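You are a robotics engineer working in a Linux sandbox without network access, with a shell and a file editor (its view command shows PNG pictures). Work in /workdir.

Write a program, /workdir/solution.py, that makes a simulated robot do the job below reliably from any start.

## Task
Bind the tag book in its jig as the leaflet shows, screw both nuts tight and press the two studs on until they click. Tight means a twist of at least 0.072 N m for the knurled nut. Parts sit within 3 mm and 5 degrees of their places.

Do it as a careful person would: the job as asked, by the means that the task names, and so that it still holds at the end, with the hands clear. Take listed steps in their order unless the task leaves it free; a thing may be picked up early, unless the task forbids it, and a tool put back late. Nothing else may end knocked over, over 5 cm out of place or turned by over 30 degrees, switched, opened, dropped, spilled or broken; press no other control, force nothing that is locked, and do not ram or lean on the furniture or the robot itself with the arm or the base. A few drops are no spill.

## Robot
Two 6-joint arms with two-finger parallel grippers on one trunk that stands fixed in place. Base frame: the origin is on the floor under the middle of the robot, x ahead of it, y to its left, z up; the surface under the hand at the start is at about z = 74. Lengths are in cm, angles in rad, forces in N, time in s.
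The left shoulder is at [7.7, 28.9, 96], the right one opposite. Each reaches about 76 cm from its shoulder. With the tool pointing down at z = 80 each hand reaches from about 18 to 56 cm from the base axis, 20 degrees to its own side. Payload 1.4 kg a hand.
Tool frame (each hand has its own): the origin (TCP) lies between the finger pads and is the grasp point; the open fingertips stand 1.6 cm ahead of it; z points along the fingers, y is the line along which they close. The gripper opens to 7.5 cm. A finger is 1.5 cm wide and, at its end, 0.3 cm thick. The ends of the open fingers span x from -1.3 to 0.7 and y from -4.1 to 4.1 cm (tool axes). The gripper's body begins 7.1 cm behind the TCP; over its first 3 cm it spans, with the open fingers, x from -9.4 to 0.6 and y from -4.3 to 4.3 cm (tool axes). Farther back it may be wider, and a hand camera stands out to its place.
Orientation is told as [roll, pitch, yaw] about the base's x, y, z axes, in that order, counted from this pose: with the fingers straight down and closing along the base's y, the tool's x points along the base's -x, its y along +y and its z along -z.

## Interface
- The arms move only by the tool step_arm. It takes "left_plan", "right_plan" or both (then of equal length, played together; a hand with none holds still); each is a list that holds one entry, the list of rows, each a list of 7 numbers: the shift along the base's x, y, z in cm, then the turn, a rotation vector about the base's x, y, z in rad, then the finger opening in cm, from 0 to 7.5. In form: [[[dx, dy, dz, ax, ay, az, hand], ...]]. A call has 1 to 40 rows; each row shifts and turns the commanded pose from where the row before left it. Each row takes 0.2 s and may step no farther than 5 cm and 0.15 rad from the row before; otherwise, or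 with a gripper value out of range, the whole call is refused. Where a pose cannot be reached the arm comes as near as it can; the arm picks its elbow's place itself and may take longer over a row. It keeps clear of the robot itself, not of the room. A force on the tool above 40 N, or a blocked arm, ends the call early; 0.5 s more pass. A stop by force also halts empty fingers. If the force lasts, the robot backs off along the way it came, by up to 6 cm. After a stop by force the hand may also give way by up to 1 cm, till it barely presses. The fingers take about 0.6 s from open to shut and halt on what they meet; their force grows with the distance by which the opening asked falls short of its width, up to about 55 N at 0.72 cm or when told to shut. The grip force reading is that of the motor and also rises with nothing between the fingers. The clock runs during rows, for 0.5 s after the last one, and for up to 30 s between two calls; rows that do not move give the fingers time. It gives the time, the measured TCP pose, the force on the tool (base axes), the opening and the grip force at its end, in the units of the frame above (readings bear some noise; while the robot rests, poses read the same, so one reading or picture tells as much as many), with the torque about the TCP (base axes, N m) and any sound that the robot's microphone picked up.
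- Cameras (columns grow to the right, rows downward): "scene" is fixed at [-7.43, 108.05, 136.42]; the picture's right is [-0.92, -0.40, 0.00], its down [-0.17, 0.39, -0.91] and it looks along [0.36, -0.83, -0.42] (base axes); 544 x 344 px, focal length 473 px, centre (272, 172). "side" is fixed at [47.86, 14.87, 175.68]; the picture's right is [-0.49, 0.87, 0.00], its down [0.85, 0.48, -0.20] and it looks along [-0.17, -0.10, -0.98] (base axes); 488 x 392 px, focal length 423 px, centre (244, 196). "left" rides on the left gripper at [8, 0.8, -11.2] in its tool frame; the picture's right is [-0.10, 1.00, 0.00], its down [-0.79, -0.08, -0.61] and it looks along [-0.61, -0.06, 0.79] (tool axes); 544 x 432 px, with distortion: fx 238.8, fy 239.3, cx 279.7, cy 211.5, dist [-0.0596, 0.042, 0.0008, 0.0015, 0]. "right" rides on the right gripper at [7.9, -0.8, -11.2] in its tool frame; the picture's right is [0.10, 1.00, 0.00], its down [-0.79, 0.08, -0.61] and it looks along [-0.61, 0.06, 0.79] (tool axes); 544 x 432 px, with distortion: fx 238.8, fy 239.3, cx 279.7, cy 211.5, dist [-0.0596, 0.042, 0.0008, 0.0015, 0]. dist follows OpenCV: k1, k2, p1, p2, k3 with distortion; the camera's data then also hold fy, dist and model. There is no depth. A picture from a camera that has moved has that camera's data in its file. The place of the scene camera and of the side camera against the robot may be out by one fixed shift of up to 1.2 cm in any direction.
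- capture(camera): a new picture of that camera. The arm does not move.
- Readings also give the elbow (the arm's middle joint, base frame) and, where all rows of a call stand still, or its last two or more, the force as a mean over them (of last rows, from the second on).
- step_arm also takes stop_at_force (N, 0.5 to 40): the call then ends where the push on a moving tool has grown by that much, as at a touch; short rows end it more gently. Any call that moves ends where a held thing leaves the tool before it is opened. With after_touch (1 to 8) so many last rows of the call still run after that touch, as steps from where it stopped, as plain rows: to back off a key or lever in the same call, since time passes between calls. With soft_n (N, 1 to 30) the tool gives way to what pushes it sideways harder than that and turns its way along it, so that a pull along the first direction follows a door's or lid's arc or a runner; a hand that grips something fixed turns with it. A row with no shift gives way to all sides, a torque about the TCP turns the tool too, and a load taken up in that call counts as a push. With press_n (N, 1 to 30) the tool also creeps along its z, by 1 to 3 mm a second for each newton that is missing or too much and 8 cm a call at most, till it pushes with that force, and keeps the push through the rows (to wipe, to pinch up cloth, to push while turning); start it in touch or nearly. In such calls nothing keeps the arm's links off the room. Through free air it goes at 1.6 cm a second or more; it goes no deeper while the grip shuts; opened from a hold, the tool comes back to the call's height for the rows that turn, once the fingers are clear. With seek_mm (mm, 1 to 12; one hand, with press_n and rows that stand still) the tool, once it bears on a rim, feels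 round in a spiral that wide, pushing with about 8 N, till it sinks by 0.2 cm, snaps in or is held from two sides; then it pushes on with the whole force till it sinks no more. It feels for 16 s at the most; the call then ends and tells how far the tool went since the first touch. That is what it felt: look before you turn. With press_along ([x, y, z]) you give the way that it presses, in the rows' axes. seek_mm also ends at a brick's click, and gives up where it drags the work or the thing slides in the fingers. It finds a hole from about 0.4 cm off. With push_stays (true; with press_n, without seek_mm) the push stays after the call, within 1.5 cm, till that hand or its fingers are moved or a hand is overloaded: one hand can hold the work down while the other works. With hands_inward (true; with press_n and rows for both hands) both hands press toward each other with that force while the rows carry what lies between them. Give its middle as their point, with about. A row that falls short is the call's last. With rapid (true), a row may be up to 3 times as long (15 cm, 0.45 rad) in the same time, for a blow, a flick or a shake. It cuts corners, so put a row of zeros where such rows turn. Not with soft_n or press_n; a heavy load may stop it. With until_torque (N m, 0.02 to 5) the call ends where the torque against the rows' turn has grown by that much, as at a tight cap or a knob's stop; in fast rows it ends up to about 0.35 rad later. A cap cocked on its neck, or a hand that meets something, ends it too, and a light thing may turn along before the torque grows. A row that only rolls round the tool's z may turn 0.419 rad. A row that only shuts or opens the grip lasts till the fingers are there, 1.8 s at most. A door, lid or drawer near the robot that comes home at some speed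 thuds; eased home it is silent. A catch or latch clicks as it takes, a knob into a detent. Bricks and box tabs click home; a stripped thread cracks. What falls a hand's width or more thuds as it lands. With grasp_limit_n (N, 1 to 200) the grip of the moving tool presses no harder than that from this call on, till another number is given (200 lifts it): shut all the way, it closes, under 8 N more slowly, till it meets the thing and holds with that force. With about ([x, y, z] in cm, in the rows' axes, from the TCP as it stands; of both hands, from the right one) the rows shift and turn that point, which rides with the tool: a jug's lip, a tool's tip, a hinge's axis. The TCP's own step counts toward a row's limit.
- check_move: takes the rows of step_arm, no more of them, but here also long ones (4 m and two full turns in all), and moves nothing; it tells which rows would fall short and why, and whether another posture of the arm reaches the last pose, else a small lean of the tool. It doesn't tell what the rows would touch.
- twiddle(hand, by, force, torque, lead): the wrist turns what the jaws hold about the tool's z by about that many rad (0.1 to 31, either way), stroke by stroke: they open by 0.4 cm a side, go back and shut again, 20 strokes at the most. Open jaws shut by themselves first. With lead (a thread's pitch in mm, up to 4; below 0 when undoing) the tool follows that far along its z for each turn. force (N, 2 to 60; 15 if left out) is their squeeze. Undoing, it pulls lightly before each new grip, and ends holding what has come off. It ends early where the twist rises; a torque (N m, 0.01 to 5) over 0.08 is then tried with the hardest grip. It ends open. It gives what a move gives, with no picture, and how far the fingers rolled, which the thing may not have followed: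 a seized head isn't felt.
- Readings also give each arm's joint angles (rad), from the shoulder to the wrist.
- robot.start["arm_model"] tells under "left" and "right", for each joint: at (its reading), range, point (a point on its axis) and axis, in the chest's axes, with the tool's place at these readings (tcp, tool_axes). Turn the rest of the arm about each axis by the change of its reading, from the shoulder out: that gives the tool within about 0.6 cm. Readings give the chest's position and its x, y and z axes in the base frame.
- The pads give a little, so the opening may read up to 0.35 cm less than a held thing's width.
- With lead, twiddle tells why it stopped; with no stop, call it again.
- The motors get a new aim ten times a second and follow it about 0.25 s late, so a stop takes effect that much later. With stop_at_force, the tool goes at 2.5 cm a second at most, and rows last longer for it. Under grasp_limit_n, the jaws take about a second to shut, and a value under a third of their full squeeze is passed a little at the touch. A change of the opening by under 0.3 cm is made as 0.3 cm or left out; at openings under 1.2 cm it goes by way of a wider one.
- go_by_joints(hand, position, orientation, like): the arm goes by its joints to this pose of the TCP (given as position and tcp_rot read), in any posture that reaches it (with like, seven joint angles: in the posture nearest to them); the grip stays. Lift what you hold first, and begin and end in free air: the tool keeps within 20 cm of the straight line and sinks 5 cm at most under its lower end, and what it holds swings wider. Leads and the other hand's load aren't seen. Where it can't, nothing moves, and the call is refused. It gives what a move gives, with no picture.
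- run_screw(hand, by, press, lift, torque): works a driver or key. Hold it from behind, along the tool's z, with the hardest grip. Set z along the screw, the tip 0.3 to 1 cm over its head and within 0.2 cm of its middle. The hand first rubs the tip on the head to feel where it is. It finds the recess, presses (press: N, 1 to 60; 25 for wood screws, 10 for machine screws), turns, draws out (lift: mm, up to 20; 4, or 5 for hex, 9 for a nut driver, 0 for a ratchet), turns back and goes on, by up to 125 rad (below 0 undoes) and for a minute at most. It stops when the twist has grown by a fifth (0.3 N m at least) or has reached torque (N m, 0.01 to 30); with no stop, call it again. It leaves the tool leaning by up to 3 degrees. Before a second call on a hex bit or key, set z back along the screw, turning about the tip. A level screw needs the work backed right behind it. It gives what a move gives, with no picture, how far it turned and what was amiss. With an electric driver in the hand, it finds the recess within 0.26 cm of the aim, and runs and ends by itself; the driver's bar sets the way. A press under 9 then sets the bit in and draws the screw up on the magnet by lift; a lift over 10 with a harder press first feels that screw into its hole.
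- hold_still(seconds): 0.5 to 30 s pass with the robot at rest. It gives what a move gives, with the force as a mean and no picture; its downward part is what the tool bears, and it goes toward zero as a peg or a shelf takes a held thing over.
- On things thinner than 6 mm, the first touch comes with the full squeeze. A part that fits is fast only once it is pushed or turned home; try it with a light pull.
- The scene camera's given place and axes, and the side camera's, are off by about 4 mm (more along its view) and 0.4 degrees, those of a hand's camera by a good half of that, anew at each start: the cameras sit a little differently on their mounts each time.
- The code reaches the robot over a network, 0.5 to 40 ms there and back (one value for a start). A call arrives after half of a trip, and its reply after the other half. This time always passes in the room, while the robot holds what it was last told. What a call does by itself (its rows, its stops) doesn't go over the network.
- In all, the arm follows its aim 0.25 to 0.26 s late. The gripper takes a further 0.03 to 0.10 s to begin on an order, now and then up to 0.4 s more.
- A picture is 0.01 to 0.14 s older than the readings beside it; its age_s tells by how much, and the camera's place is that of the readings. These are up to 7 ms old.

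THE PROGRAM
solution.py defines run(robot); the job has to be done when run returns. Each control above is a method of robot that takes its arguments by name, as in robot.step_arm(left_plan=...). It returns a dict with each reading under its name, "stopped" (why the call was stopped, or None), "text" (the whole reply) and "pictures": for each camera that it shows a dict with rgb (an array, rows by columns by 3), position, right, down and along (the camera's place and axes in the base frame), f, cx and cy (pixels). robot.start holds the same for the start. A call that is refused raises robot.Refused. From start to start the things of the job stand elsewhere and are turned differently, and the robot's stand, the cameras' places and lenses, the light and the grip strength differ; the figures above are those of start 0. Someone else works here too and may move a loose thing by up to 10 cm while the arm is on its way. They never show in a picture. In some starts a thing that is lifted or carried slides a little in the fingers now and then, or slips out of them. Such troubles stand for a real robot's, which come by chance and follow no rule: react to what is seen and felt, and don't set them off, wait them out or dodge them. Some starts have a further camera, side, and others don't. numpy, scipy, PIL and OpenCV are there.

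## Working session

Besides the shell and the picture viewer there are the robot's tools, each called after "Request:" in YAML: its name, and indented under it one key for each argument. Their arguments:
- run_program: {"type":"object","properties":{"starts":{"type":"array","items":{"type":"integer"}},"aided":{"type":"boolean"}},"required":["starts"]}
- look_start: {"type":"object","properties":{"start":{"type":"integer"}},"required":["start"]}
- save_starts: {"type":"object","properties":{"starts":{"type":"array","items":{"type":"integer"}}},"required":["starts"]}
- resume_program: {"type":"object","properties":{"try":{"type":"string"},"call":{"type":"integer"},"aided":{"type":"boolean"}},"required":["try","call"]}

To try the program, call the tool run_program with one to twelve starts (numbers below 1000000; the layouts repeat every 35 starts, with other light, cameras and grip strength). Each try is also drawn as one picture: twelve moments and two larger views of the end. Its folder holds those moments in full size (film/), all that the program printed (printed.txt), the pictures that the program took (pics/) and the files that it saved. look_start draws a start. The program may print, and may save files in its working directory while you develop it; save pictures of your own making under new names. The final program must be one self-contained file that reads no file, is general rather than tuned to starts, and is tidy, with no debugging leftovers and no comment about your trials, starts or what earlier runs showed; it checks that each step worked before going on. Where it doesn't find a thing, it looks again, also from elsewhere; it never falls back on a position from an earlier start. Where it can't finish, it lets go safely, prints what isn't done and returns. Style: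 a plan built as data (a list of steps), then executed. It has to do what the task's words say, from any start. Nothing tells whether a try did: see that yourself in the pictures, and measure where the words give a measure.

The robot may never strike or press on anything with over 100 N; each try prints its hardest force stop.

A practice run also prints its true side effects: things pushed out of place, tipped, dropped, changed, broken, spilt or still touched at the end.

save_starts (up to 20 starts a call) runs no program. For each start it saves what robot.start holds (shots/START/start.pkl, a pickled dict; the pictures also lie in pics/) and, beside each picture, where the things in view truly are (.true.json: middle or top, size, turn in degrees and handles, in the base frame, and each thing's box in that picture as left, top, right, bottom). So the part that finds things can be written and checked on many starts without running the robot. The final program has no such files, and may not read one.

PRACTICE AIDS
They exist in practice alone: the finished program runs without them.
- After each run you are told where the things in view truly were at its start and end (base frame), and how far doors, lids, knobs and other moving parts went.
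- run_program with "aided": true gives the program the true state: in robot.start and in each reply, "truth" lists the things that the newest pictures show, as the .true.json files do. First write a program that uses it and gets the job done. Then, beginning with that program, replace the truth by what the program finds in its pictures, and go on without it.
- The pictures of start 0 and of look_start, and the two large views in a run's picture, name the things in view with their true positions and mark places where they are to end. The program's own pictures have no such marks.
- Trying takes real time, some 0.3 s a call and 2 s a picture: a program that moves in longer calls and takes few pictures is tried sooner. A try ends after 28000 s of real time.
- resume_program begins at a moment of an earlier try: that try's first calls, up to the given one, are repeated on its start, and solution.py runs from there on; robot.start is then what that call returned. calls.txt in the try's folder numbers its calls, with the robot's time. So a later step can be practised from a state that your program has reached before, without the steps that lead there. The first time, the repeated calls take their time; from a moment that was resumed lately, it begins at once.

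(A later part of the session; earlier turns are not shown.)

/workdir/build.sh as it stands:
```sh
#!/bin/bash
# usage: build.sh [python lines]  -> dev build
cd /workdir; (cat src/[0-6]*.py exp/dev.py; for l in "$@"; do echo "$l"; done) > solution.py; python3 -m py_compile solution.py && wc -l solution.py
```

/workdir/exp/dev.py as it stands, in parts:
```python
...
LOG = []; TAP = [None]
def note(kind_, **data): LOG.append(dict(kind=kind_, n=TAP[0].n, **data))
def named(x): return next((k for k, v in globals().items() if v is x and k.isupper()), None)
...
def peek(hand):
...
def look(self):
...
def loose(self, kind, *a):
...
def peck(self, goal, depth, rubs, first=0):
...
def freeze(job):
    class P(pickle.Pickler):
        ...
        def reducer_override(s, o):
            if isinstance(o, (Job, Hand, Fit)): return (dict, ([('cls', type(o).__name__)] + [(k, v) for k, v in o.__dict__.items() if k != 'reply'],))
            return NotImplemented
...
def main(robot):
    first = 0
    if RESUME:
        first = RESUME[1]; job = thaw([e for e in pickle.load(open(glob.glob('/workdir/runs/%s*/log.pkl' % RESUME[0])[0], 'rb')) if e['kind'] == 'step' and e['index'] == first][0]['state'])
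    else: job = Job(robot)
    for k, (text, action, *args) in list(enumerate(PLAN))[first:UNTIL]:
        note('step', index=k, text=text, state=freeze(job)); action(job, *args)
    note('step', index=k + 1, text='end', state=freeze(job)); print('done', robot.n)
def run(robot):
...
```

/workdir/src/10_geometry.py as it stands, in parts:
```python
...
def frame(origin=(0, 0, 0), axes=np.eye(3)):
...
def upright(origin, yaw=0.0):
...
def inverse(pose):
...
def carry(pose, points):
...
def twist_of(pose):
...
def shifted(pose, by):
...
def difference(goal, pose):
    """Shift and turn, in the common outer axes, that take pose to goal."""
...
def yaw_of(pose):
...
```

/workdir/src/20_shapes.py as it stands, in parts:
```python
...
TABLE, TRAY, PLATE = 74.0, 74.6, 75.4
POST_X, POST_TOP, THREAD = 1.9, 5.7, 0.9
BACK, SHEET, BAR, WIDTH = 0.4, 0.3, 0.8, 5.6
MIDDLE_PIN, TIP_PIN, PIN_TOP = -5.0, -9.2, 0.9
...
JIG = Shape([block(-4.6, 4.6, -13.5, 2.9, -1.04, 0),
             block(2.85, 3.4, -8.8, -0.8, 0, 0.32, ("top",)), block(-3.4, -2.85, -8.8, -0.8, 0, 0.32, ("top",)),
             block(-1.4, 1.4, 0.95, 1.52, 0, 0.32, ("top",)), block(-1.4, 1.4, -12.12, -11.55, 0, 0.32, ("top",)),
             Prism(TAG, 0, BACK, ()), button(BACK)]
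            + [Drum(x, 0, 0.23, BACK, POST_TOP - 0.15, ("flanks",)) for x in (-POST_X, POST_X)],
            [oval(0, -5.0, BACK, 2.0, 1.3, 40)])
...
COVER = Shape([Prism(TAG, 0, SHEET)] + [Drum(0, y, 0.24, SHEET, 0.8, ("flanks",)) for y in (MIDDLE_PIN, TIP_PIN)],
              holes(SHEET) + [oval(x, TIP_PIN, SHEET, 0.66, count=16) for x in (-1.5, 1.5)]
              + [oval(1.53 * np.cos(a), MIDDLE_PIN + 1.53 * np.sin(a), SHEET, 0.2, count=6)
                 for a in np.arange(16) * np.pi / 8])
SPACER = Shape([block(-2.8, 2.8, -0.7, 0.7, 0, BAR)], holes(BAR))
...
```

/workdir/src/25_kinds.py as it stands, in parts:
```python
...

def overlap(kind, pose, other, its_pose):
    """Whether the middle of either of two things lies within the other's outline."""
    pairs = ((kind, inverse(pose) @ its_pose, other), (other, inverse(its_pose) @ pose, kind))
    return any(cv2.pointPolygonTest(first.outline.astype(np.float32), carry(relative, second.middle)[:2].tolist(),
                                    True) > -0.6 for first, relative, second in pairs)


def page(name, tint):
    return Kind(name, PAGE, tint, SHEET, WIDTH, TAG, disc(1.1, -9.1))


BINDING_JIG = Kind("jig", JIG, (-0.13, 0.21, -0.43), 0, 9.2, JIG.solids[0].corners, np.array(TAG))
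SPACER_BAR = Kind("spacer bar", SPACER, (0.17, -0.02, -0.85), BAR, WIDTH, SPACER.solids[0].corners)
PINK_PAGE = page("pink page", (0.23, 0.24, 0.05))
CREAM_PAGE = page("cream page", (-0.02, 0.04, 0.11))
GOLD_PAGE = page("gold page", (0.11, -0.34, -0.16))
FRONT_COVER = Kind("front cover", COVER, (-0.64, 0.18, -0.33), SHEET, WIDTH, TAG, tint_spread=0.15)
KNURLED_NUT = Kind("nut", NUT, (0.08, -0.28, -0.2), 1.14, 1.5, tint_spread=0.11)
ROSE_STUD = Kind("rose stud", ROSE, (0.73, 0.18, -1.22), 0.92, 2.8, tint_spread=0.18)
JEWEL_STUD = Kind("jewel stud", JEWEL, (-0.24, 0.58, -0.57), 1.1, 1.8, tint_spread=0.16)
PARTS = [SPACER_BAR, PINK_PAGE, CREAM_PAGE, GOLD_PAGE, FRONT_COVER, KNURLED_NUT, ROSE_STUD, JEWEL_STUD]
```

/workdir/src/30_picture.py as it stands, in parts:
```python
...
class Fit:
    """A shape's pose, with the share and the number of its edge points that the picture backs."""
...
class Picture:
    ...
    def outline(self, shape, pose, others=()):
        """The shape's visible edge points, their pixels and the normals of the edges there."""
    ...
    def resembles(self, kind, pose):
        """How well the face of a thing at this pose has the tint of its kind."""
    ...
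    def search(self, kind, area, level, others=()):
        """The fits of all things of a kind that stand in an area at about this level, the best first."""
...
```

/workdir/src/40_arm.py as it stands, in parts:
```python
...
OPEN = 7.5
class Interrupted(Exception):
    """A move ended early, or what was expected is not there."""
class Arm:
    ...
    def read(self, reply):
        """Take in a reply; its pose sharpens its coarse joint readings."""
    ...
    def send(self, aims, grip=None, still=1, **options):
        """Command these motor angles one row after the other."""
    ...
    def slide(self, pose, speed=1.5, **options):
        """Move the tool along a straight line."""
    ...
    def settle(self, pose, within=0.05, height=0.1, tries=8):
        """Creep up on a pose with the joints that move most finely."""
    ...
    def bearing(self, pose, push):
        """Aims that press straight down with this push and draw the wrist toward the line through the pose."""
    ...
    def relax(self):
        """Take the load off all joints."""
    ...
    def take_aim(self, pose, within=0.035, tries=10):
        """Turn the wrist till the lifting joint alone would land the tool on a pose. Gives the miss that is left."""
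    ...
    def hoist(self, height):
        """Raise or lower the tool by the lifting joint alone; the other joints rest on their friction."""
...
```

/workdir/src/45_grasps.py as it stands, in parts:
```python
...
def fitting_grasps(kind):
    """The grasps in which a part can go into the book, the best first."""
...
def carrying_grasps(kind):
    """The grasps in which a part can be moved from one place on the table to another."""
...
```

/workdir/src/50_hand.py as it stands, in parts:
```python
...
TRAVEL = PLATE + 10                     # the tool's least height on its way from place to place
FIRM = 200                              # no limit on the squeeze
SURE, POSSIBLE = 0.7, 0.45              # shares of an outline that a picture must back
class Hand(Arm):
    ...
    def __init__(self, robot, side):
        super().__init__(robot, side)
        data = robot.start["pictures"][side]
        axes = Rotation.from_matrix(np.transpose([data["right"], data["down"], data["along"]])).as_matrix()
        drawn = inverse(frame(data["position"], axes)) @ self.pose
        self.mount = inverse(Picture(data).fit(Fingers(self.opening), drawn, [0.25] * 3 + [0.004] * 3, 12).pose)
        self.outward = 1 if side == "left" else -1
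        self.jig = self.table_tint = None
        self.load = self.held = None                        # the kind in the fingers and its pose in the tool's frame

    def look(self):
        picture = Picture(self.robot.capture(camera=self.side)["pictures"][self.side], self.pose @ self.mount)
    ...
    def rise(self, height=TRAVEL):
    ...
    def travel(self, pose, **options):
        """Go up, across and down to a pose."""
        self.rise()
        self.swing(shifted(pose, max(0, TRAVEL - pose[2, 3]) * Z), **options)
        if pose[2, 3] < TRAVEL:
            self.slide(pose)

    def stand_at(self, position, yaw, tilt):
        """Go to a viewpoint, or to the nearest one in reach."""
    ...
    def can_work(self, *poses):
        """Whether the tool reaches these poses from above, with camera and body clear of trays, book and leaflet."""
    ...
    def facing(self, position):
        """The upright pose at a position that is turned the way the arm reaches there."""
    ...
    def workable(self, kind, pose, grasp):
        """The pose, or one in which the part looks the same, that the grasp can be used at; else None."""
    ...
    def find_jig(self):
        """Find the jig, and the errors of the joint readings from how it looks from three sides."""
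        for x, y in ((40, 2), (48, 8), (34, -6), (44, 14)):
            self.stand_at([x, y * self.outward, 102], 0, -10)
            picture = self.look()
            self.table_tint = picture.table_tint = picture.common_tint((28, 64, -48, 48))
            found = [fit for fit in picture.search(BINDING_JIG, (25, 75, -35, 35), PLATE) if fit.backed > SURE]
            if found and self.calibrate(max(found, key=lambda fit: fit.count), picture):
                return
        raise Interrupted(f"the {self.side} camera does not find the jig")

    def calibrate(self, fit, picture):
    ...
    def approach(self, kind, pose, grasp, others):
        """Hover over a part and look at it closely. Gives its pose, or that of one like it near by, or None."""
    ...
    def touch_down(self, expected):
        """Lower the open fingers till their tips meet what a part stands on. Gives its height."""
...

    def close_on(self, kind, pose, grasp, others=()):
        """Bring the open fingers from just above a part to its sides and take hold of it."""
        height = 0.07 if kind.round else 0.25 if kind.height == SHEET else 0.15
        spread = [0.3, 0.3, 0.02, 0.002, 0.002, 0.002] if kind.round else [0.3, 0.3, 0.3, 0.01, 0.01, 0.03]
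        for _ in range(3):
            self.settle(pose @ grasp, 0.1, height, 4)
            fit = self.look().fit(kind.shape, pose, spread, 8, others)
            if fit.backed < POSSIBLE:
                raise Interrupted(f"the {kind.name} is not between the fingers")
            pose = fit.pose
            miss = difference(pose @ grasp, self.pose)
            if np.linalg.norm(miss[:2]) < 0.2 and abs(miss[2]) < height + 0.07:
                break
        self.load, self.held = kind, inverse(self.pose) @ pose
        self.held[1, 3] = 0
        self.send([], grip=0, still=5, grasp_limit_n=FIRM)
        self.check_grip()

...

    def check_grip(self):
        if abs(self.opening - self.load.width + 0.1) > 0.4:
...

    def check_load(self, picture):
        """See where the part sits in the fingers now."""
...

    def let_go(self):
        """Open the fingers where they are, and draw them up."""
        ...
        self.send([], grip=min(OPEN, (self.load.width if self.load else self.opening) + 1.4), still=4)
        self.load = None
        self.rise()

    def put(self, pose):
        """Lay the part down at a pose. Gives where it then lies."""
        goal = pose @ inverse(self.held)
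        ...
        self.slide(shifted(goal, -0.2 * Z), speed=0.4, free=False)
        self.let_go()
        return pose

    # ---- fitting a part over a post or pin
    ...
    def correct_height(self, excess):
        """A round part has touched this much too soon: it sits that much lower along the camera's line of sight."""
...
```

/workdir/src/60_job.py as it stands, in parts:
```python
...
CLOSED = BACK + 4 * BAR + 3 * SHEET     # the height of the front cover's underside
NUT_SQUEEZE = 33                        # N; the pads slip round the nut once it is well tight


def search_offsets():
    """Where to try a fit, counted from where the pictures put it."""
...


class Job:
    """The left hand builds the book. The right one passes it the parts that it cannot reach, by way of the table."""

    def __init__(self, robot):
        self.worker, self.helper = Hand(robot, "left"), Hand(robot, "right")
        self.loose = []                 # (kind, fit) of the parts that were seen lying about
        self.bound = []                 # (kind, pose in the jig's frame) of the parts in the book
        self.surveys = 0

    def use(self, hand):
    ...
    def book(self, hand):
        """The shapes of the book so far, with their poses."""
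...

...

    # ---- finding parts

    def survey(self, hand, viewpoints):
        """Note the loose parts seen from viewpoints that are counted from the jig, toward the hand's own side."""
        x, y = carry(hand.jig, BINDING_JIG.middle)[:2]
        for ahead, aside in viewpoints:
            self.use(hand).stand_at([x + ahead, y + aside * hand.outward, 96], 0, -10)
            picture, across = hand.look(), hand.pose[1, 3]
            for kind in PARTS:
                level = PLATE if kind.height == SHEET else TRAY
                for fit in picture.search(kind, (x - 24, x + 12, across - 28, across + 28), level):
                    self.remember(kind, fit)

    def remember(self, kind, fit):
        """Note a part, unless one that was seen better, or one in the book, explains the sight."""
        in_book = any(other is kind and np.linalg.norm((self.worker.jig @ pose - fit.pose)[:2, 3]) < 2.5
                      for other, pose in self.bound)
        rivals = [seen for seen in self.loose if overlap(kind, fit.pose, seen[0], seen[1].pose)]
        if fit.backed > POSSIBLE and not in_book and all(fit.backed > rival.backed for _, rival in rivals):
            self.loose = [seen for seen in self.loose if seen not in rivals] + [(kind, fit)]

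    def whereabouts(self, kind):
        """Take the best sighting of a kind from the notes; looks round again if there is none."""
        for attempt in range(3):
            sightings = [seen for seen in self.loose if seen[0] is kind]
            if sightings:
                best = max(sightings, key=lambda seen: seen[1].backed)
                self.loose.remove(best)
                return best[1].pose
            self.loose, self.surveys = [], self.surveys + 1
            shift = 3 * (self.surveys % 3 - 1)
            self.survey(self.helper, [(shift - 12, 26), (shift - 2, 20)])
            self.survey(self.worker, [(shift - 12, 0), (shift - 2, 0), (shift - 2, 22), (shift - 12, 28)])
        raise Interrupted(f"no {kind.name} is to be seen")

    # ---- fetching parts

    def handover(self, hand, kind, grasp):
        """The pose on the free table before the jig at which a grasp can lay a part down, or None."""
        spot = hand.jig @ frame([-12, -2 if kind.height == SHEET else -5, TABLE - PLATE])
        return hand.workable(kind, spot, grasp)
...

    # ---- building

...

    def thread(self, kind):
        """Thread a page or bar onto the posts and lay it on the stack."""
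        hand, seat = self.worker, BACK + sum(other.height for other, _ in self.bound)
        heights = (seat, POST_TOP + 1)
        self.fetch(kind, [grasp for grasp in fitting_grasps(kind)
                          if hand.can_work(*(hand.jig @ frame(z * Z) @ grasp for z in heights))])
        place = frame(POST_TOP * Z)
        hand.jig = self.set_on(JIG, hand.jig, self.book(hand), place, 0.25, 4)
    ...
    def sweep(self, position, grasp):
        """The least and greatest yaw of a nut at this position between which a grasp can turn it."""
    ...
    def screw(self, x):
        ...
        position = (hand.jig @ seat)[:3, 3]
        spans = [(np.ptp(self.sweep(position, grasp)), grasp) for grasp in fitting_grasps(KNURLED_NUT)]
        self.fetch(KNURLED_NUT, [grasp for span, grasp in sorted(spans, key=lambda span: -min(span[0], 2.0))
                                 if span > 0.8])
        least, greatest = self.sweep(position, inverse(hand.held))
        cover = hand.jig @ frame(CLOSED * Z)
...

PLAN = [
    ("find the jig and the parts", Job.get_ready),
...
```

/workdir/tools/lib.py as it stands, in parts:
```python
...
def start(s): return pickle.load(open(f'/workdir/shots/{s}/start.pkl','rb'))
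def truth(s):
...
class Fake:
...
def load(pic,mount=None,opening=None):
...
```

```bash
cd /workdir && python3 - <<'E'
s=open('/workdir/src/60_job.py').read()
a=s.index('    # ---- finding parts'); b=s.index('    # ---- building')
s=s[:a]+'''    # ---- finding parts

    def survey(self, hand, viewpoints):
        """Note the loose parts seen from viewpoints that are counted from the jig, toward the hand's own side."""
        x, y = carry(hand.home, BINDING_JIG.middle)[:2]
        for ahead, aside in viewpoints:
            self.use(hand).stand_at([x + ahead, y + aside * hand.outward, 96], 0, -10)
            picture, across = hand.look(), hand.pose[1, 3]
            for kind in PARTS:
                level = PLATE if kind.height == SHEET else TRAY
                for fit in picture.search(kind, (x - 24, x + 12, across - 28, across + 28), level):
                    self.remember(hand, kind, fit.pose, fit.backed)

    def remember(self, hand, kind, pose, backed=2.0):
        """Note a part, unless one that was seen better, or one in the book, explains the sight."""
        in_book = any(other is kind and np.linalg.norm((hand.jig @ seat - pose)[:2, 3]) < 2.5
                      for other, seat in self.bound)
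        new = Sighting(kind, inverse(hand.home) @ pose, backed)
        rivals = [seen for seen in self.loose if seen.overlaps(new)]
        if backed > POSSIBLE and not in_book and all(backed > rival.backed for rival in rivals):
            self.loose = [seen for seen in self.loose if seen not in rivals] + [new]

    def whereabouts(self, kind):
        """Take the best sighting of a kind from the notes; looks round again if there is none."""
        for _ in range(3):
            sightings = [seen for seen in self.loose if seen.kind is kind]
            if sightings:
                best = max(sightings, key=lambda seen: seen.backed)
                self.loose.remove(best)
                return best.pose
            self.loose, self.surveys = [], self.surveys + 1
            shift = 3 * (self.surveys % 3 - 1)
            self.survey(self.helper, [(shift - 12, 26), (shift - 2, 20)])
            self.survey(self.worker, [(shift - 12, 0), (shift - 2, 0), (shift - 2, 22), (shift - 12, 28)])
        raise Interrupted(f"no {kind.name} is to be seen")

    # ---- fetching parts

    def handovers(self, kind, grasps):
        """The poses on the free table before the jig at which the worker can take a part in one of these grasps."""
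        spots = [upright([-12, -6.5, TABLE - PLATE], turn) @ frame(-kind.middle)
                 for turn in np.radians([0] if kind.round else [0, -12, 12, -25, 25])]
        return [spot for spot in spots
                if any(self.worker.workable(kind, self.worker.home @ spot, grasp) is not None for grasp in grasps)]

    def plan_fetch(self, kind, place, grasps):
        """The hand, the part's pose and the grasp to take it with, and where to lay it down if it must be."""
        near = carry(place, kind.middle)[1] > -15
        for grasp in grasps if near else ():
            pose = self.worker.workable(kind, self.worker.home @ place, grasp)
            if pose is not None:
                return self.worker, pose, grasp, None
        spots = self.handovers(kind, grasps)
        for hand in (self.worker, self.helper) if near else (self.helper, self.worker):
            for grasp in carrying_grasps(kind):
                pose = hand.workable(kind, hand.home @ place, grasp)
                for spot in spots if pose is not None else ():
                    laid = hand.workable(kind, hand.home @ spot, grasp)
                    if laid is not None:
                        return hand, pose, grasp, laid
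        raise Interrupted(f"the {kind.name} lies out of reach")

    def fetch(self, kind, grasps):
        """Get a part of this kind into the worker's fingers, in one of these grasps."""
        if not grasps:
            raise Interrupted(f"the place for the {kind.name} is out of reach")
        for _ in range(8):
            hand, pose, grasp, spot = self.plan_fetch(kind, self.whereabouts(kind), grasps)
            found = self.use(hand).approach(kind, pose, grasp, self.book(hand))
            if found is None:
                continue
            if np.linalg.norm(difference(found, pose) * [1, 1, 1, 8, 8, 8]) > 2.5:
                self.remember(hand, kind, found)
                continue
            hand.pick(kind, found, grasp, self.book(hand))
            if spot is None:
                return
            hand.put(spot)
            self.remember(hand, kind, spot)
        raise Interrupted(f"the {kind.name} could not be picked up")

'''+s[b:]
s=s.replace('''        self.loose = []                 # (kind, fit) of the parts that were seen lying about''','''        self.loose = []                 # sightings of the parts that lie about''')
s=s.replace('''class Job:''','''class Sighting:
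    """A part that was seen lying at a pose, counted from where the jig first stood."""

    def __init__(self, kind, pose, backed):
        self.kind, self.pose, self.backed = kind, pose, backed

    def covers(self, other):
        middle = carry(inverse(self.pose) @ other.pose, other.kind.middle)[:2]
        return cv2.pointPolygonTest(self.kind.outline.astype(np.float32), middle.tolist(), True) > -0.6

    def overlaps(self, other):
        return self.covers(other) or other.covers(self)


class Job:''')
s=s.replace('''    def thread(self, kind):
        """Thread a page or bar onto the posts and lay it on the stack."""
        hand, seat = self.worker, BACK + sum(other.height for other, _ in self.bound)
        heights = (seat, POST_TOP + 1)
        self.fetch(kind, [grasp for grasp in fitting_grasps(kind)
                          if hand.can_work(*(hand.jig @ frame(z * Z) @ grasp for z in heights))])
''','''    def threading_grasps(self, kind, seat):
        return [grasp for grasp in fitting_grasps(kind)
                if self.worker.can_work(*(self.worker.jig @ frame(z * Z) @ grasp for z in (seat, POST_TOP + 1)))]

    def screwing_grasps(self, position):
        spans = [(np.ptp(self.sweep(position, grasp)), grasp) for grasp in fitting_grasps(KNURLED_NUT)]
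        return [grasp for span, grasp in sorted(spans, key=lambda span: -min(span[0], 2.0)) if span > 0.8]

    def pressing_grasps(self, kind, seat):
        return [grasp for grasp in fitting_grasps(kind)
                if self.worker.workable(kind, self.worker.jig @ seat, grasp) is not None]

    def thread(self, kind):
        """Thread a page or bar onto the posts and lay it on the stack."""
        hand, seat = self.worker, BACK + sum(other.height for other, _ in self.bound)
        self.fetch(kind, self.threading_grasps(kind, seat))
''')
s=s.replace('''        spans = [(np.ptp(self.sweep(position, grasp)), grasp) for grasp in fitting_grasps(KNURLED_NUT)]
        self.fetch(KNURLED_NUT, [grasp for span, grasp in sorted(spans, key=lambda span: -min(span[0], 2.0))
                                 if span > 0.8])
''','''        self.fetch(KNURLED_NUT, self.screwing_grasps(position))
''')
s=s.replace('''        self.fetch(kind, [grasp for grasp in fitting_grasps(kind)
                          if hand.workable(kind, hand.jig @ seat, grasp) is not None])
''','''        self.fetch(kind, self.pressing_grasps(kind, seat))
''')
open('/workdir/src/60_job.py','w').write(s)

s=open('/workdir/src/25_kinds.py').read()
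a=s.index('def overlap('); b=s.index('def page(')
open('/workdir/src/25_kinds.py','w').write(s[:a]+s[b:])

s=open('/workdir/src/50_hand.py').read()
s=s.replace("        self.jig = self.table_tint = None\n","        self.home = self.jig = None                         # the jig's pose as first and as last seen by this hand\n        self.table_tint = None\n")
s=s.replace('''            if found and self.calibrate(max(found, key=lambda fit: fit.count), picture):
                return''','''            if found and self.calibrate(max(found, key=lambda fit: fit.count), picture):
                self.home = self.jig
                return''')
a=s.index('    def close_on('); b=s.index('    def check_grip(')
s=s[:a]+'''    def straddle(self, kind, pose, grasp):
        """Bring the open fingers down round a part. Gives its pose, put right by the height of what it stands on."""
        above = shifted(pose @ grasp, 0.7 * Z)
        self.slide(above)
        self.settle(above, 0.15, 0.3, 4)
        self.take_aim(pose @ grasp, 0.07, 4)
        if not kind.round:
            self.hoist((pose @ grasp)[2, 3])
            return pose
        floor, sight = self.touch_down(pose[2, 3]), pose[:3, 3] - (above @ self.mount)[:3, 3]
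        pose = shifted(pose, sight * (floor - pose[2, 3]) / sight[2])
        self.settle(pose @ grasp, 0.1, 0.07, 5)
        return pose

    def pick(self, kind, pose, grasp, others):
        """Take hold of a part and lift it."""
        spread = [0.3, 0.3, 0.02, 0.002, 0.002, 0.002] if kind.round else [0.3, 0.3, 0.3, 0.01, 0.01, 0.03]
        for _ in range(3):
            pose = self.straddle(kind, pose, grasp)
            fit = self.look().fit(kind.shape, pose, spread, 8, others)
            if fit.backed < POSSIBLE:
                raise Interrupted(f"the {kind.name} is not between the fingers")
            pose, miss = fit.pose, difference(self.pose, fit.pose @ grasp)
            if np.linalg.norm(miss[:2]) < 0.28 and -0.25 < miss[2] < (0.32 if kind.height == SHEET else 0.2):
                break
        self.load, self.held = kind, inverse(self.pose) @ pose
        self.held[1, 3] = 0
        self.send([], grip=0, still=5, grasp_limit_n=FIRM)
        self.check_grip()
        self.rise()
        self.check_load(self.look())

'''+s[b:]
s=s.replace('''        """Lay the part down at a pose. Gives where it then lies."""''','''        """Lay the part down at a pose."""''').replace('''        self.let_go()
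        return pose
''','''        self.let_go()
''')
open('/workdir/src/50_hand.py','w').write(s)
s=open('/workdir/exp/dev.py').read()
s=s.replace("(Job, Hand, Fit)","(Job, Hand, Fit, Sighting)").replace("dict(kind=kind_, n=TAP[0].n,","dict(kind=kind_, n=TAP[0].n, wall=time.time(), cpu=time.process_time(),")
open('/workdir/exp/dev.py','w').write(s)
E
cat > tools/r5.py <<'E'
from lib import *
import time
KEY={'spacer':SPACER_BAR,'pink p':PINK_PAGE,'cream ':CREAM_PAGE,'gold p':GOLD_PAGE,'teal f':FRONT_COVER,'knurle':KNURLED_NUT,'red ro':ROSE_STUD,'blue j':JEWEL_STUD}
def tilt(g): return int(round(np.degrees(np.arcsin(g[2,0]))))
job=Job(Fake(start(0)))
for s in map(int,sys.argv[1:]):
    T=[t for t in truth(s) if 'foot_top_z' in t and 'size' in t]; j=[t['centre'][:2] for t in T if t['name'] in('binding jig','back cover')]
    if not j:
        m=np.mean([t['centre'][:2] for t in T if 'tray' in t['name']],0); j=[[round((m[0]+3.5-42)/5)*5+42,round((m[1]-1)/5)*5+1]]
    jx,jy=j[0]; J=frame([jx,jy+5.3,75.4]); t0=time.time()
    for h in(job.worker,job.helper): h.home=h.jig=J
    G={K:job.threading_grasps(K,.4) for K in(SPACER_BAR,PINK_PAGE)}; G.update({K:G[PINK_PAGE] for K in(CREAM_PAGE,GOLD_PAGE,FRONT_COVER)})
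    pos=carry(J,[POST_X,0,4.8]); G[KNURLED_NUT]=job.screwing_grasps(pos); G[ROSE_STUD]=job.pressing_grasps(ROSE_STUD,frame([0,-5,4.8])); G[JEWEL_STUD]=job.pressing_grasps(JEWEL_STUD,frame([0,-9.2,4.8])); out=[]
    for t in sorted(T,key=lambda t:t['name']):
        K=KEY.get(t['name'][:6])
        if not K: continue
        P=inverse(J)@upright([*t['centre'][:2],t['foot_top_z'][0]],np.radians(t['yaw']+90))@frame(-K.middle); o=K.name[:2]
        try:
            for k in range(3):
                h,p,g,spot=job.plan_fetch(K,P,G[K]); o+=('R' if h is job.helper else '')+'%+d'%tilt(g)
                if spot is None: break
                P=inverse(J)@spot; y=(np.degrees(yaw_of(P))+90)%180-90; o+='(%d)'%y if abs(y)>1 and not K.round else '>'
            if K is KNURLED_NUT: o+='[%d]'%np.degrees(np.ptp(job.sweep(pos,g)))
        except Interrupted as e: o+='!!!'
        out.append(o)
    print(s,int(jx),int(jy),*out,'%ds'%(time.time()-t0))
E
cd tools; (python3 r5.py $(seq 0 17) & python3 r5.py $(seq 18 34); wait)
```

```text
18 52 -9 jeR-20>-35 crR-20>-35 go-35 nu-45[119] nuR-20>-35[100] pi-35 ro-30 sp-35 spR-20>-35 sp-35 spR-20>-35 frR-20>-35 1s
19 52 11 jeR-20>-15 crR-20>-20 go-20 nu-15[180] nuR-25>-15[180] pi-20 ro-15 sp-20 spR-20>-20 sp-20 spR-20>-20 frR-20>-20 0s
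20 57 -4 jeR-25>-40 crR-20(-12)+30 go+30 nu-45[99] nuR-25>-40[80] pi+30 ro-35 sp+30 spR-20(-12)+30 sp+30 spR-20(-12)+30 frR-20(-12)+30 1s
21 42 6 jeR-20>-15 crR-20>-20 go-20 nu-15[180] nuR-20>-15[180] pi-20 ro-15 sp-20 spR-20>-20 sp-20 spR-20>-20 frR-20>-20 0s
22 42 6 jeR-20>-15 crR-20>-20 go-20 nu-15[180] nuR-20>-15[180] pi-20 ro-15 sp-20 spR-20>-20 sp-20 spR-20>-20 frR-20>-20 0s
23 47 11 jeR-20>-15 crR-20>-20 go-20 nu-15[180] nuR-20>-15[180] pi-20 ro-15 sp-20 spR-20>-20 sp-20 spR-20>-20 frR-20>-20 0s
24 47 6 jeR-20>-15 crR-20>-20 go-20 nu-20[180] nuR-20>-15[180] pi-20 ro-20 sp-20 spR-20>-20 sp-20 spR-20>-20 frR-20>-20 0s
25 52 6 jeR-20>-15 crR-20>-20 go-20 nuR-20>-15[160] pi-20 ro-15 sp-20 spR-20>-20 sp-20 spR-20>-20 frR-20>-20 0s
26 47 6 jeR-20>-15 crR-20>-20 go-20 nu-15[180] nuR-20>-15[180] pi-20 ro-15 sp-20 spR-20>-20 sp-20 spR-20>-20 frR-20>-20 0s
27 52 -9 jeR-20>-35 crR-20>-35 go-35 nu-45[119] nuR-20>-35[100] pi-35 ro-30 sp-35 spR-20>-35 sp-35 spR-20>-35 frR-20>-35 1s
28 47 6 jeR-20>-15 crR-20>-20 go-20 nu-15[180] nuR-20>-15[180] pi-20 ro-15 sp-20 spR-20>-20 sp-20 spR-20>-20 frR-20>-20 0s
29 57 -4 jeR-25>-40 crR-20(-12)+30 go+30 nu-45[99] nuR-25>-40[80] pi+30 ro-35 sp+30 spR-20(-12)+30 sp+30 spR-20(-12)+30 frR-20(-12)+30 1s
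30 47 1 jeR-20>-15 crR-20>-20 go-20 nu-15[180] nuR-20>-15[180] pi-20 ro-15 sp-20 spR-20>-20 sp-20 spR-20>-20 frR-20>-20 0s
31 52 1 jeR-20>-25 crR-20>-20 go-20 nu-20[119] nuR-20>-20[119] pi-20 ro-20 sp-20 spR-20>-20 sp-20 spR-20>-20 frR-20>-20 0s
32 42 -4 jeR-20>-15 crR-20>-20 go-20 nu-15[180] nuR-20>-15[180] pi-20 ro-15 sp-20 spR-20>-20 sp-20 spR-20>-20 frR-20>-20 0s
33 52 -4 jeR-20>-30 crR-20>-25 go-25 nu-30[119] nuR-20>-30[119] pi-25 ro-25 sp-25 spR-20>-25 sp-25 spR-20>-25 frR-20>-25 1s
34 47 6 jeR-20>-15 crR-20>-20 go-20 nu-15[180] nuR-20>-15[180] pi-20 ro-15 sp-20 spR-20>-20 sp-20 spR-20>-20 frR-20>-20 0s
0 47 6 jeR-20>-15 crR-20>-20 go-20 nu-15[180] nuR-20>-15[180] pi-20 ro-15 sp-20 spR-20>-20 sp-20 spR-20>-20 frR-20>-20 0s
1 52 -4 jeR-20>-30 crR-20>-25 go-25 nu-30[119] nuR-20>-30[119] pi-25 ro-25 sp-25 spR-20>-25 sp-25 spR-20>-25 frR-20>-25 1s
2 57 1 jeR-20>-30 crR-20>+20 go+20 nu-45[119] nuR-25>-35[100] pi+20 ro-30 sp+20 spR-20>-40 sp+20 spR-20>-40 frR-20>+20 1s
3 57 -4 jeR-25>-40 crR-20(-12)+30 go+30 nu-45[99] nuR-25>-40[80] pi+30 ro-35 sp-20(-12)+30 spR-20(-12)+30 sp+30 spR-20(-12)+30 frR-20(-12)+30 1s
4 57 1 jeR-25>-30 crR-20>+20 go+20 nu-45[119] nuR-25>-35[100] pi+20 ro-30 sp+20 spR-20>-40 sp+20 spR-20>-40 frR-20>+20 1s
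5 47 1 jeR-20>-15 crR-20>-20 go-20 nu-15[180] nuR-20>-15[180] pi-20 ro-15 sp-20 spR-20>-20 sp-20 spR-20>-20 frR-20>-20 0s
6 52 31 je!!! cr-40>-20 go-20 nu-15[180] nu!!! pi-20 ro-15 sp-20 sp!!! sp-20 sp!!! fr!!! 6s
7 52 -4 jeR-20>-30 crR-20>-25 go-25 nu-30[119] nuR-20>-30[119] pi-25 ro-25 sp-25 spR-20>-25 sp-25 spR-20>-25 frR-20>-25 1s
8 47 -4 jeR-20>-20 crR-20>-20 go-20 nu-15[160] nuR-20>-15[160] pi-20 ro-15 sp-20 spR-20>-20 sp-20 spR-20>-20 frR-20>-20 0s
9 57 -4 jeR-25>-40 crR-20(-12)+30 go+30 nu-45[99] nuR-20>-40[80] pi+30 ro-35 sp+30 spR-20(-12)+30 sp+30 spR-20(-12)+30 frR-20(-12)+30 1s
10 47 6 jeR-20>-15 crR-20>-20 go-20 nu-15[180] nuR-20>-15[180] pi-20 ro-15 sp-20 spR-20>-20 sp-20 spR-20>-20 frR-20>-20 0s
11 42 1 jeR-20>-15 crR-20>-20 go-20 nu-15[180] nuR-20>-15[180] pi-20 ro-15 sp-20 spR-20>-20 sp-20 spR-20>-20 frR-20>-20 0s
12 52 1 jeR-20>-25 crR-20>-20 go-20 nu-20[119] nuR-20>-20[119] pi-20 ro-20 sp-20 spR-20>-20 sp-20 spR-20>-20 frR-20>-20 0s
13 42 1 jeR-20>-15 crR-20>-20 go-20 nu-15[180] nuR-20>-15[180] pi-20 ro-15 sp-20 spR-20>-20 sp-20 spR-20>-20 frR-20>-20 0s
14 52 1 jeR-20>-25 crR-20>-20 go-20 nu-20[119] nuR-20>-20[119] pi-20 ro-20 sp-20 spR-20>-20 sp-20 spR-20>-20 frR-20>-20 0s
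15 52 6 jeR-20>-15 crR-20>-20 go-20 nu-15[160] nuR-20>-15[160] pi-20 ro-15 sp-20 spR-20>-20 sp-20 spR-20>-20 frR-20>-20 0s
16 47 -9 jeR-20>-30 crR-20>-20 go-20 nu-25[119] nuR-20>-25[119] pi-20 ro-25 sp-20 spR-20>-20 sp-20 spR-20>-20 frR-20>-20 1s
17 57 -4 jeR-25>-40 crR-20(-12)+30 go+30 nu-45[99] nuR-25>-40[80] pi+30 ro-35 sp+30 spR-20(-12)+30 sp+30 spR-20(-12)+30 frR-20(-12)+30 1s
```

```bash
cd /workdir && python3 - <<'E'
s=open('/workdir/src/60_job.py').read()
a=s.index('    # ---- building')
s=s[:a]+'''    # ---- work at the book

    def line_up(self, base, pose, others):
        """Look at the part in the fingers and at a shape under it. Gives that shape's pose."""
        hand = self.worker
        picture = hand.look()
        hand.check_load(picture)
        fit = picture.fit(base, pose, STEADY, 8, others + [(hand.load.shape, hand.pose @ hand.held)])
        if fit.backed < POSSIBLE:
            raise Interrupted("the book is not where it was")
        return fit.pose

    def set_on(self, base, pose, others, place, rubs):
        """Fit the held part over what stands up from a shape; place is its pose there as it first touches.
        Gives the shape's pose as last seen."""
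        hand = self.worker
        hand.travel(shifted(pose @ place @ inverse(hand.held), 0.5 * Z))
        for count, offset in enumerate(search_offsets()):
            for last in (False, False, True):
                pose = self.line_up(base, pose, others)
                goal = pose @ frame(offset) @ place @ inverse(hand.held)
                miss = difference(shifted(goal, 0.5 * Z), hand.pose)
                if last or np.linalg.norm(miss * [1, 1, 0.7, 0, 0, 4]) < 0.45:
                    break
                hand.slide(shifted(goal, 0.5 * Z))
            if hand.peck(goal, 0.25, rubs, count * rubs):
                return pose
            if hand.load.round:
                hand.correct_height(hand.pose[2, 3] - goal[2, 3])
            hand.hoist(goal[2, 3] + 0.6)
        raise Interrupted(f"the {hand.load.name} does not go on")

    def inspect(self, kind, seat, grasp, highest):
        """Look for a part at its seat in the book, or held up above it. Gives how far above, or None."""
        hand = self.use(self.worker)
        view = hand.jig @ seat @ grasp
        view = shifted(view, (TRAVEL - view[2, 3]) * Z)
        if np.linalg.norm(difference(view, hand.pose)[:3]) > 1.5:
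            hand.travel(view, grip=min(OPEN, kind.width + 1.9))
        picture = hand.look()
        jig = picture.fit(JIG, hand.jig, STEADY, 8, self.book(hand) + [(kind.shape, hand.jig @ seat)])
        if jig.backed < POSSIBLE:
            raise Interrupted("the jig is not where it was")
        hand.jig, best = jig.pose, Fit(seat)
        spread = [0.1, 0.1, 0.4, 0.002, 0.002, 0.002] if kind.round else [0.1, 0.1, 0.4, 0.06, 0.03, 0.03]
        for height in np.arange(seat[2, 3], highest + 0.1, 0.3):
            fit = picture.fit(kind.shape, hand.jig @ shifted(seat, (height - seat[2, 3]) * Z), spread, 2)
            if fit.backed > best.backed + 0.03 and picture.resembles(kind, fit.pose) > 0.2:
                best = fit
        astray = (inverse(hand.jig @ seat) @ best.pose)[:3, 3]
        note("confirm", name=kind.name, astray=twist_of(inverse(hand.jig @ seat) @ best.pose), backed=(jig.backed, best.backed))
        return astray[2] if best.backed > (POSSIBLE if kind.round else 0.6) and np.hypot(*astray[:2]) < 0.35 else None

    def confirm(self, kind, seat, grasp):
        """Count a part to the book if it is seen at its seat."""
        height = self.inspect(kind, seat, grasp, seat[2, 3] + 0.6)
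        if height is None or height > 0.33:
            raise Interrupted(f"the {kind.name} does not sit where it should")
        self.bound.append((kind, seat))

    def regrasp(self, kind, pose, grasp):
        """Take hold of a part that is on its post or pin already."""
        hand = self.worker
        hand.travel(shifted(pose @ grasp, 2 * Z), grip=min(OPEN, kind.width + 1.4))
        hand.take_hold(kind, pose, grasp, (), stands=False)
        hand.engaged = True

    # ---- pages and bars

    def threading_grasps(self, kind, seat):
        hand = self.worker
        return [grasp for grasp in fitting_grasps(kind)
                if hand.can_work(hand.jig @ seat @ grasp, hand.jig @ frame((POST_TOP + 1) * Z) @ grasp)]

    def thread(self, kind):
        """Thread a page or bar onto the posts and lay it on the stack."""
        hand, seat = self.worker, frame((BACK + sum(other.height for other, _ in self.bound)) * Z)
        grasps = some(self.threading_grasps(kind, seat))
        height = self.inspect(kind, seat, grasps[0], POST_TOP) if self.troubled else None
        if height is None:
            self.fetch(kind, grasps)
        elif height > 0.33:
            self.regrasp(kind, hand.jig @ shifted(seat, height * Z), grasps[0])
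        if hand.load:
            self.lower(seat)
        self.confirm(kind, seat, grasps[0] if height is not None else inverse(hand.held))

    def lower(self, seat):
        """Work the held page or bar over the posts' ends and their shoulders, down to its seat."""
        hand, shoulder = self.worker, frame((POST_TOP - THREAD) * Z)
        for _ in range(3):
            if not hand.engaged:
                hand.jig = self.set_on(JIG, hand.jig, self.book(hand), frame(POST_TOP * Z), 4)
            goal = hand.jig @ shoulder @ inverse(hand.held)
            hand.engaged = hand.pose[2, 3] < goal[2, 3] - 0.3 or hand.peck(goal, 0.25, 12)
            if hand.engaged:
                break
            hand.hoist(goal[2, 3] + THREAD + 0.6)
        else:
            raise Interrupted(f"the {hand.load.name} sticks on the posts")
        goal = shifted(hand.jig @ seat @ inverse(hand.held), 0.3 * Z)
        if goal[2, 3] < hand.pose[2, 3]:
            hand.slide(goal, speed=0.6, free=False)
        hand.let_go()

    # ---- nuts

    def trimmings(self):
        """The shapes on the front cover, with their poses."""
        return [(kind.shape, self.worker.jig @ pose) for kind, pose in self.bound if kind.round]

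    def sweep(self, position, grasp):
        """The least and greatest yaw of a nut at this position between which a grasp can turn it."""
        hand = self.worker
        middle, ends = yaw_of(hand.facing(position)), []
        for way in (-1, 1):
            turns = middle + way * np.radians(np.arange(0, 91, 10))
            fits = [hand.can_work(upright(position, turn) @ grasp) for turn in turns] + [False]
            ends.append(turns[max(fits.index(False) - 1, 0)])
        return ends

    def screwing_grasps(self, position):
        spans = [(np.ptp(self.sweep(position, grasp)), grasp) for grasp in fitting_grasps(KNURLED_NUT)]
        return [grasp for span, grasp in sorted(spans, key=lambda span: -min(span[0], 2.0)) if span > 0.8]

    def screw(self, x):
        """Set a nut on the post at x and screw it down tight."""
        hand, seat = self.worker, frame([x, 0, CLOSED + SHEET])
        position = (hand.jig @ seat)[:3, 3]
        grasps = some(self.screwing_grasps(position))
        seat = inverse(hand.jig) @ hand.facing(position)
        height = self.inspect(KNURLED_NUT, seat, grasps[0], POST_TOP) if self.troubled else None
        if height is None:
            self.fetch(KNURLED_NUT, grasps)
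            least, greatest = self.sweep(position, inverse(hand.held))
            cover = hand.jig @ frame(CLOSED * Z)
            place = upright([x, 0, POST_TOP - CLOSED], (least + 3 * greatest) / 4 - yaw_of(cover))
            position = carry(self.set_on(COVER, cover, self.trimmings(), place, 0), [x, 0, SHEET])
            hand.engaged = True
        else:
            self.regrasp(KNURLED_NUT, hand.jig @ shifted(seat, height * Z), grasps[0])
            position = (hand.pose @ hand.held)[:3, 3] - height * Z
        self.tighten(position)
        hand.let_go()
        self.confirm(KNURLED_NUT, seat, inverse(hand.held))

    def tighten(self, centre):
        """Turn the nut down stroke by stroke. Each begins with a short, firm turn that tells the nut's twist."""
        hand, grasp = self.worker, inverse(self.worker.held)
        least, greatest = self.sweep(centre, grasp)
        nut, twists, turned = hand.pose @ hand.held, [], 0.0
        yaw = yaw_of(nut)
        hand.turn(upright(centre + (nut[2, 3] - centre[2] - 0.1) * Z, yaw) @ grasp, centre, least - yaw, push=2,
                  grasp_limit_n=NUT_SQUEEZE)
        for stroke in range(60):
            hand.relax()
            hand.send([], grip=2.7, still=3)
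            tool = hand.turn(upright(centre + 0.15 * Z, least) @ grasp, centre, greatest - least)
            hand.settle(tool, 0.1, 0.12, 3)
            hand.send([], grip=0, still=4, grasp_limit_n=FIRM)
            hand.check_grip()
            tool = hand.turn(tool, centre, -0.14, push=1.5, still=2)
            twists.append(hand.reply["left_ft_torque"][2])
            note("probe", twist=twists[-1], turned=turned, lag=hand.aim - hand.joints, truth=peek(hand))
            if turned > 8.5 * 2 * np.pi or (len(twists) > 6 and min(twists[-3:]) > np.median(twists) + 0.09):
                return
            hand.turn(tool, centre, least + 0.14 - greatest, push=1.5, grasp_limit_n=NUT_SQUEEZE)
            turned += greatest - least

    # ---- studs

    def pressing_grasps(self, kind, seat):
        hand = self.worker
        return [grasp for grasp in fitting_grasps(kind) if hand.workable(kind, hand.jig @ seat, grasp) is not None]

    def press(self, kind, y):
        """Set a stud on the pin at y and press it till it clicks."""
        hand, seat = self.worker, frame([0, y, CLOSED + SHEET])
        grasps = some(self.pressing_grasps(kind, seat))
        seat = inverse(hand.jig) @ hand.workable(kind, hand.jig @ seat, grasps[0])
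        height = self.inspect(kind, seat, grasps[0], CLOSED + PIN_TOP) if self.troubled else None
        if height is None:
            self.fetch(kind, grasps)
            cover = hand.jig @ frame(CLOSED * Z)
            yaw = yaw_of(hand.workable(kind, hand.jig @ seat, inverse(hand.held))) - yaw_of(cover)
            cover = self.set_on(COVER, cover, self.trimmings(), upright([0, y, PIN_TOP], yaw), 0)
            goal, hand.engaged = cover @ upright([0, y, SHEET], yaw) @ inverse(hand.held), True
        else:
            self.regrasp(kind, hand.jig @ shifted(seat, height * Z), grasps[0])
            goal = shifted(hand.pose, -height * Z)
        for push in (4, 8, 12, 16, 20, 24, 28, 32):
            aim = hand.bearing(goal, push)
            hand.send([(hand.aim + aim) / 2, aim], still=3)
            if hand.reply.get("heard"):
                break
        note("press", push=push, heard=hand.reply.get("heard"))
        hand.let_go()
        self.confirm(kind, seat, inverse(hand.held))

    # ---- trouble

    def recover(self):
        """Empty both hands safely: a part that is on its post stays there, any other is laid on the table."""
        for hand in (self.worker, self.helper):
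            hand.relax()
            hand.send([], still=3)
            if hand.load and hand.grips() and not hand.engaged:
                hand.rise()
                spots = (hand.workable(hand.load, hand.home @ spot, inverse(hand.held)) for spot in table_spots(hand.load))
                spot, kind = some([spot for spot in spots if spot is not None])[0], hand.load
                hand.put(spot)
                self.remember(hand, kind, spot)
            else:
                if hand.load and not hand.engaged:
                    self.loose = []
                hand.let_go()

    def attempt(self, text, action, arguments):
        """Do a step, clearing up and trying again after trouble. Tells whether it was done."""
        self.troubled = False
        for _ in range(5):
            try:
                if self.troubled:
                    self.recover()
                action(self, *arguments)
                return True
            except (Interrupted, self.worker.robot.Refused) as trouble:
                print(f"While trying to {text}: {trouble}")
                note("trouble", text=str(trouble))
                self.troubled = True
        return False


'''+s[s.index('PLAN = ['):]
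s=s.replace('''def search_offsets():''','''def some(options):
    if not options:
        raise Interrupted("no posture of the arm reaches there")
    return options


def table_spots(kind):
    """Poses for a part on the free table before the jig."""
    return [upright([-12, -6.5, TABLE - PLATE], turn) @ frame(-kind.middle)
            for turn in np.radians([0] if kind.round else [0, -12, 12, -25, 25])]


def search_offsets():''')
a=s.index('    def handovers('); b=s.index('    def plan_fetch(')
s=s[:a]+s[b:]
s=s.replace('''        spots = self.handovers(kind, grasps)
''','''        spots = [spot for spot in table_spots(kind)
                 if any(self.worker.workable(kind, self.worker.home @ spot, grasp) is not None for grasp in grasps)]
''')
s=s.replace('''        if not grasps:
            raise Interrupted(f"the place for the {kind.name} is out of reach")
''','')
s=s.replace("        self.surveys = 0\n","        self.surveys, self.troubled = 0, False\n")
s=s.replace("NUT_SQUEEZE = 33","STEADY = [0.5, 0.5, 0.5, 0.02, 0.02, 0.02]      # how far the book may be from where it was last seen\nNUT_SQUEEZE = 33")
open('/workdir/src/60_job.py','w').write(s)

s=open('/workdir/src/50_hand.py').read()
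a=s.index('    def straddle('); b=s.index('    def check_load(')
s=s[:a]+'''    def straddle(self, kind, pose, grasp, stands):
        """Bring the open fingers down round a part. Gives its pose, put right by the height of what it stands on."""
        above = shifted(pose @ grasp, 0.7 * Z)
        self.slide(above)
        self.settle(above, 0.15, 0.3, 4)
        self.take_aim(pose @ grasp, 0.07, 4)
        if not (kind.round and stands):
            self.hoist((pose @ grasp)[2, 3])
            return pose
        floor, sight = self.touch_down(pose[2, 3]), pose[:3, 3] - (above @ self.mount)[:3, 3]
        pose = shifted(pose, sight * (floor - pose[2, 3]) / sight[2])
        self.settle(pose @ grasp, 0.1, 0.07, 5)
        return pose

    def take_hold(self, kind, pose, grasp, others, stands=True):
        spread = [0.3, 0.3, 0.02, 0.002, 0.002, 0.002] if kind.round else [0.3, 0.3, 0.3, 0.01, 0.01, 0.03]
        for _ in range(3):
            pose = self.straddle(kind, pose, grasp, stands)
            fit = self.look().fit(kind.shape, pose, spread, 8, others)
            if fit.backed < POSSIBLE:
                raise Interrupted(f"the {kind.name} is not between the fingers")
            pose, miss = fit.pose, difference(self.pose, fit.pose @ grasp)
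            if np.linalg.norm(miss[:2]) < 0.28 and -0.25 < miss[2] < (0.32 if kind.height == SHEET else 0.2):
                break
        self.load, self.held = kind, inverse(self.pose) @ pose
        self.held[1, 3] = 0
        self.send([], grip=0, still=5, grasp_limit_n=FIRM)
        self.check_grip()

    def pick(self, kind, pose, grasp, others):
        self.take_hold(kind, pose, grasp, others)
        self.rise()
        self.check_load(self.look())

    def grips(self):
        return self.grip == 0 and abs(self.opening - self.load.width + 0.1) < 0.4

    def check_grip(self):
        if not self.grips():
            raise Interrupted(f"the {self.load.name} is not held as it should be")

'''+s[b:]
s=s.replace('''        self.load = None
        self.rise()''','''        self.load, self.engaged = None, False
        self.rise()''')
s=s.replace('''its pose in the tool's frame
''','''its pose in the tool's frame
        self.engaged = False                                # whether that part is on its post or pin
''')
s=s.replace('''        """Go up, across and down to a pose."""
        self.rise()
''','''        """Go up, across and down to a pose."""
        if np.linalg.norm(difference(pose, self.pose) * [1, 1, 0.2, 5, 5, 5]) < 1 and not options:
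            return self.slide(pose)
        self.rise()
''')
open('/workdir/src/50_hand.py','w').write(s)
s=open('/workdir/src/25_kinds.py').read()
s=s.replace("BAR, WIDTH, SPACER.solids[0].corners)","BAR, WIDTH, SPACER.solids[0].corners, tint_spread=0.1)")
open('/workdir/src/25_kinds.py','w').write(s)
s=open('/workdir/exp/dev.py').read()
s=s.replace("state=freeze(job)); action(job, *args)","state=freeze(job))\n        if not job.attempt(text, action, args): break")
open('/workdir/exp/dev.py','w').write(s)
E
sed -i 's/job.threading_grasps(K,.4)/job.threading_grasps(K,frame([0,0,.4]))/' tools/r5.py; ./build.sh; cd tools; python3 r5.py 3
```

```text
1493 solution.py
3 57 -4 jeR-25>-40 crR-20(-12)+30 go+30 nu-45[99] nuR-25>-40[80] pi+30 ro-35 sp-20(-12)+30 spR-20(-12)+30 sp+30 spR-20(-12)+30 frR-20(-12)+30 1s
```

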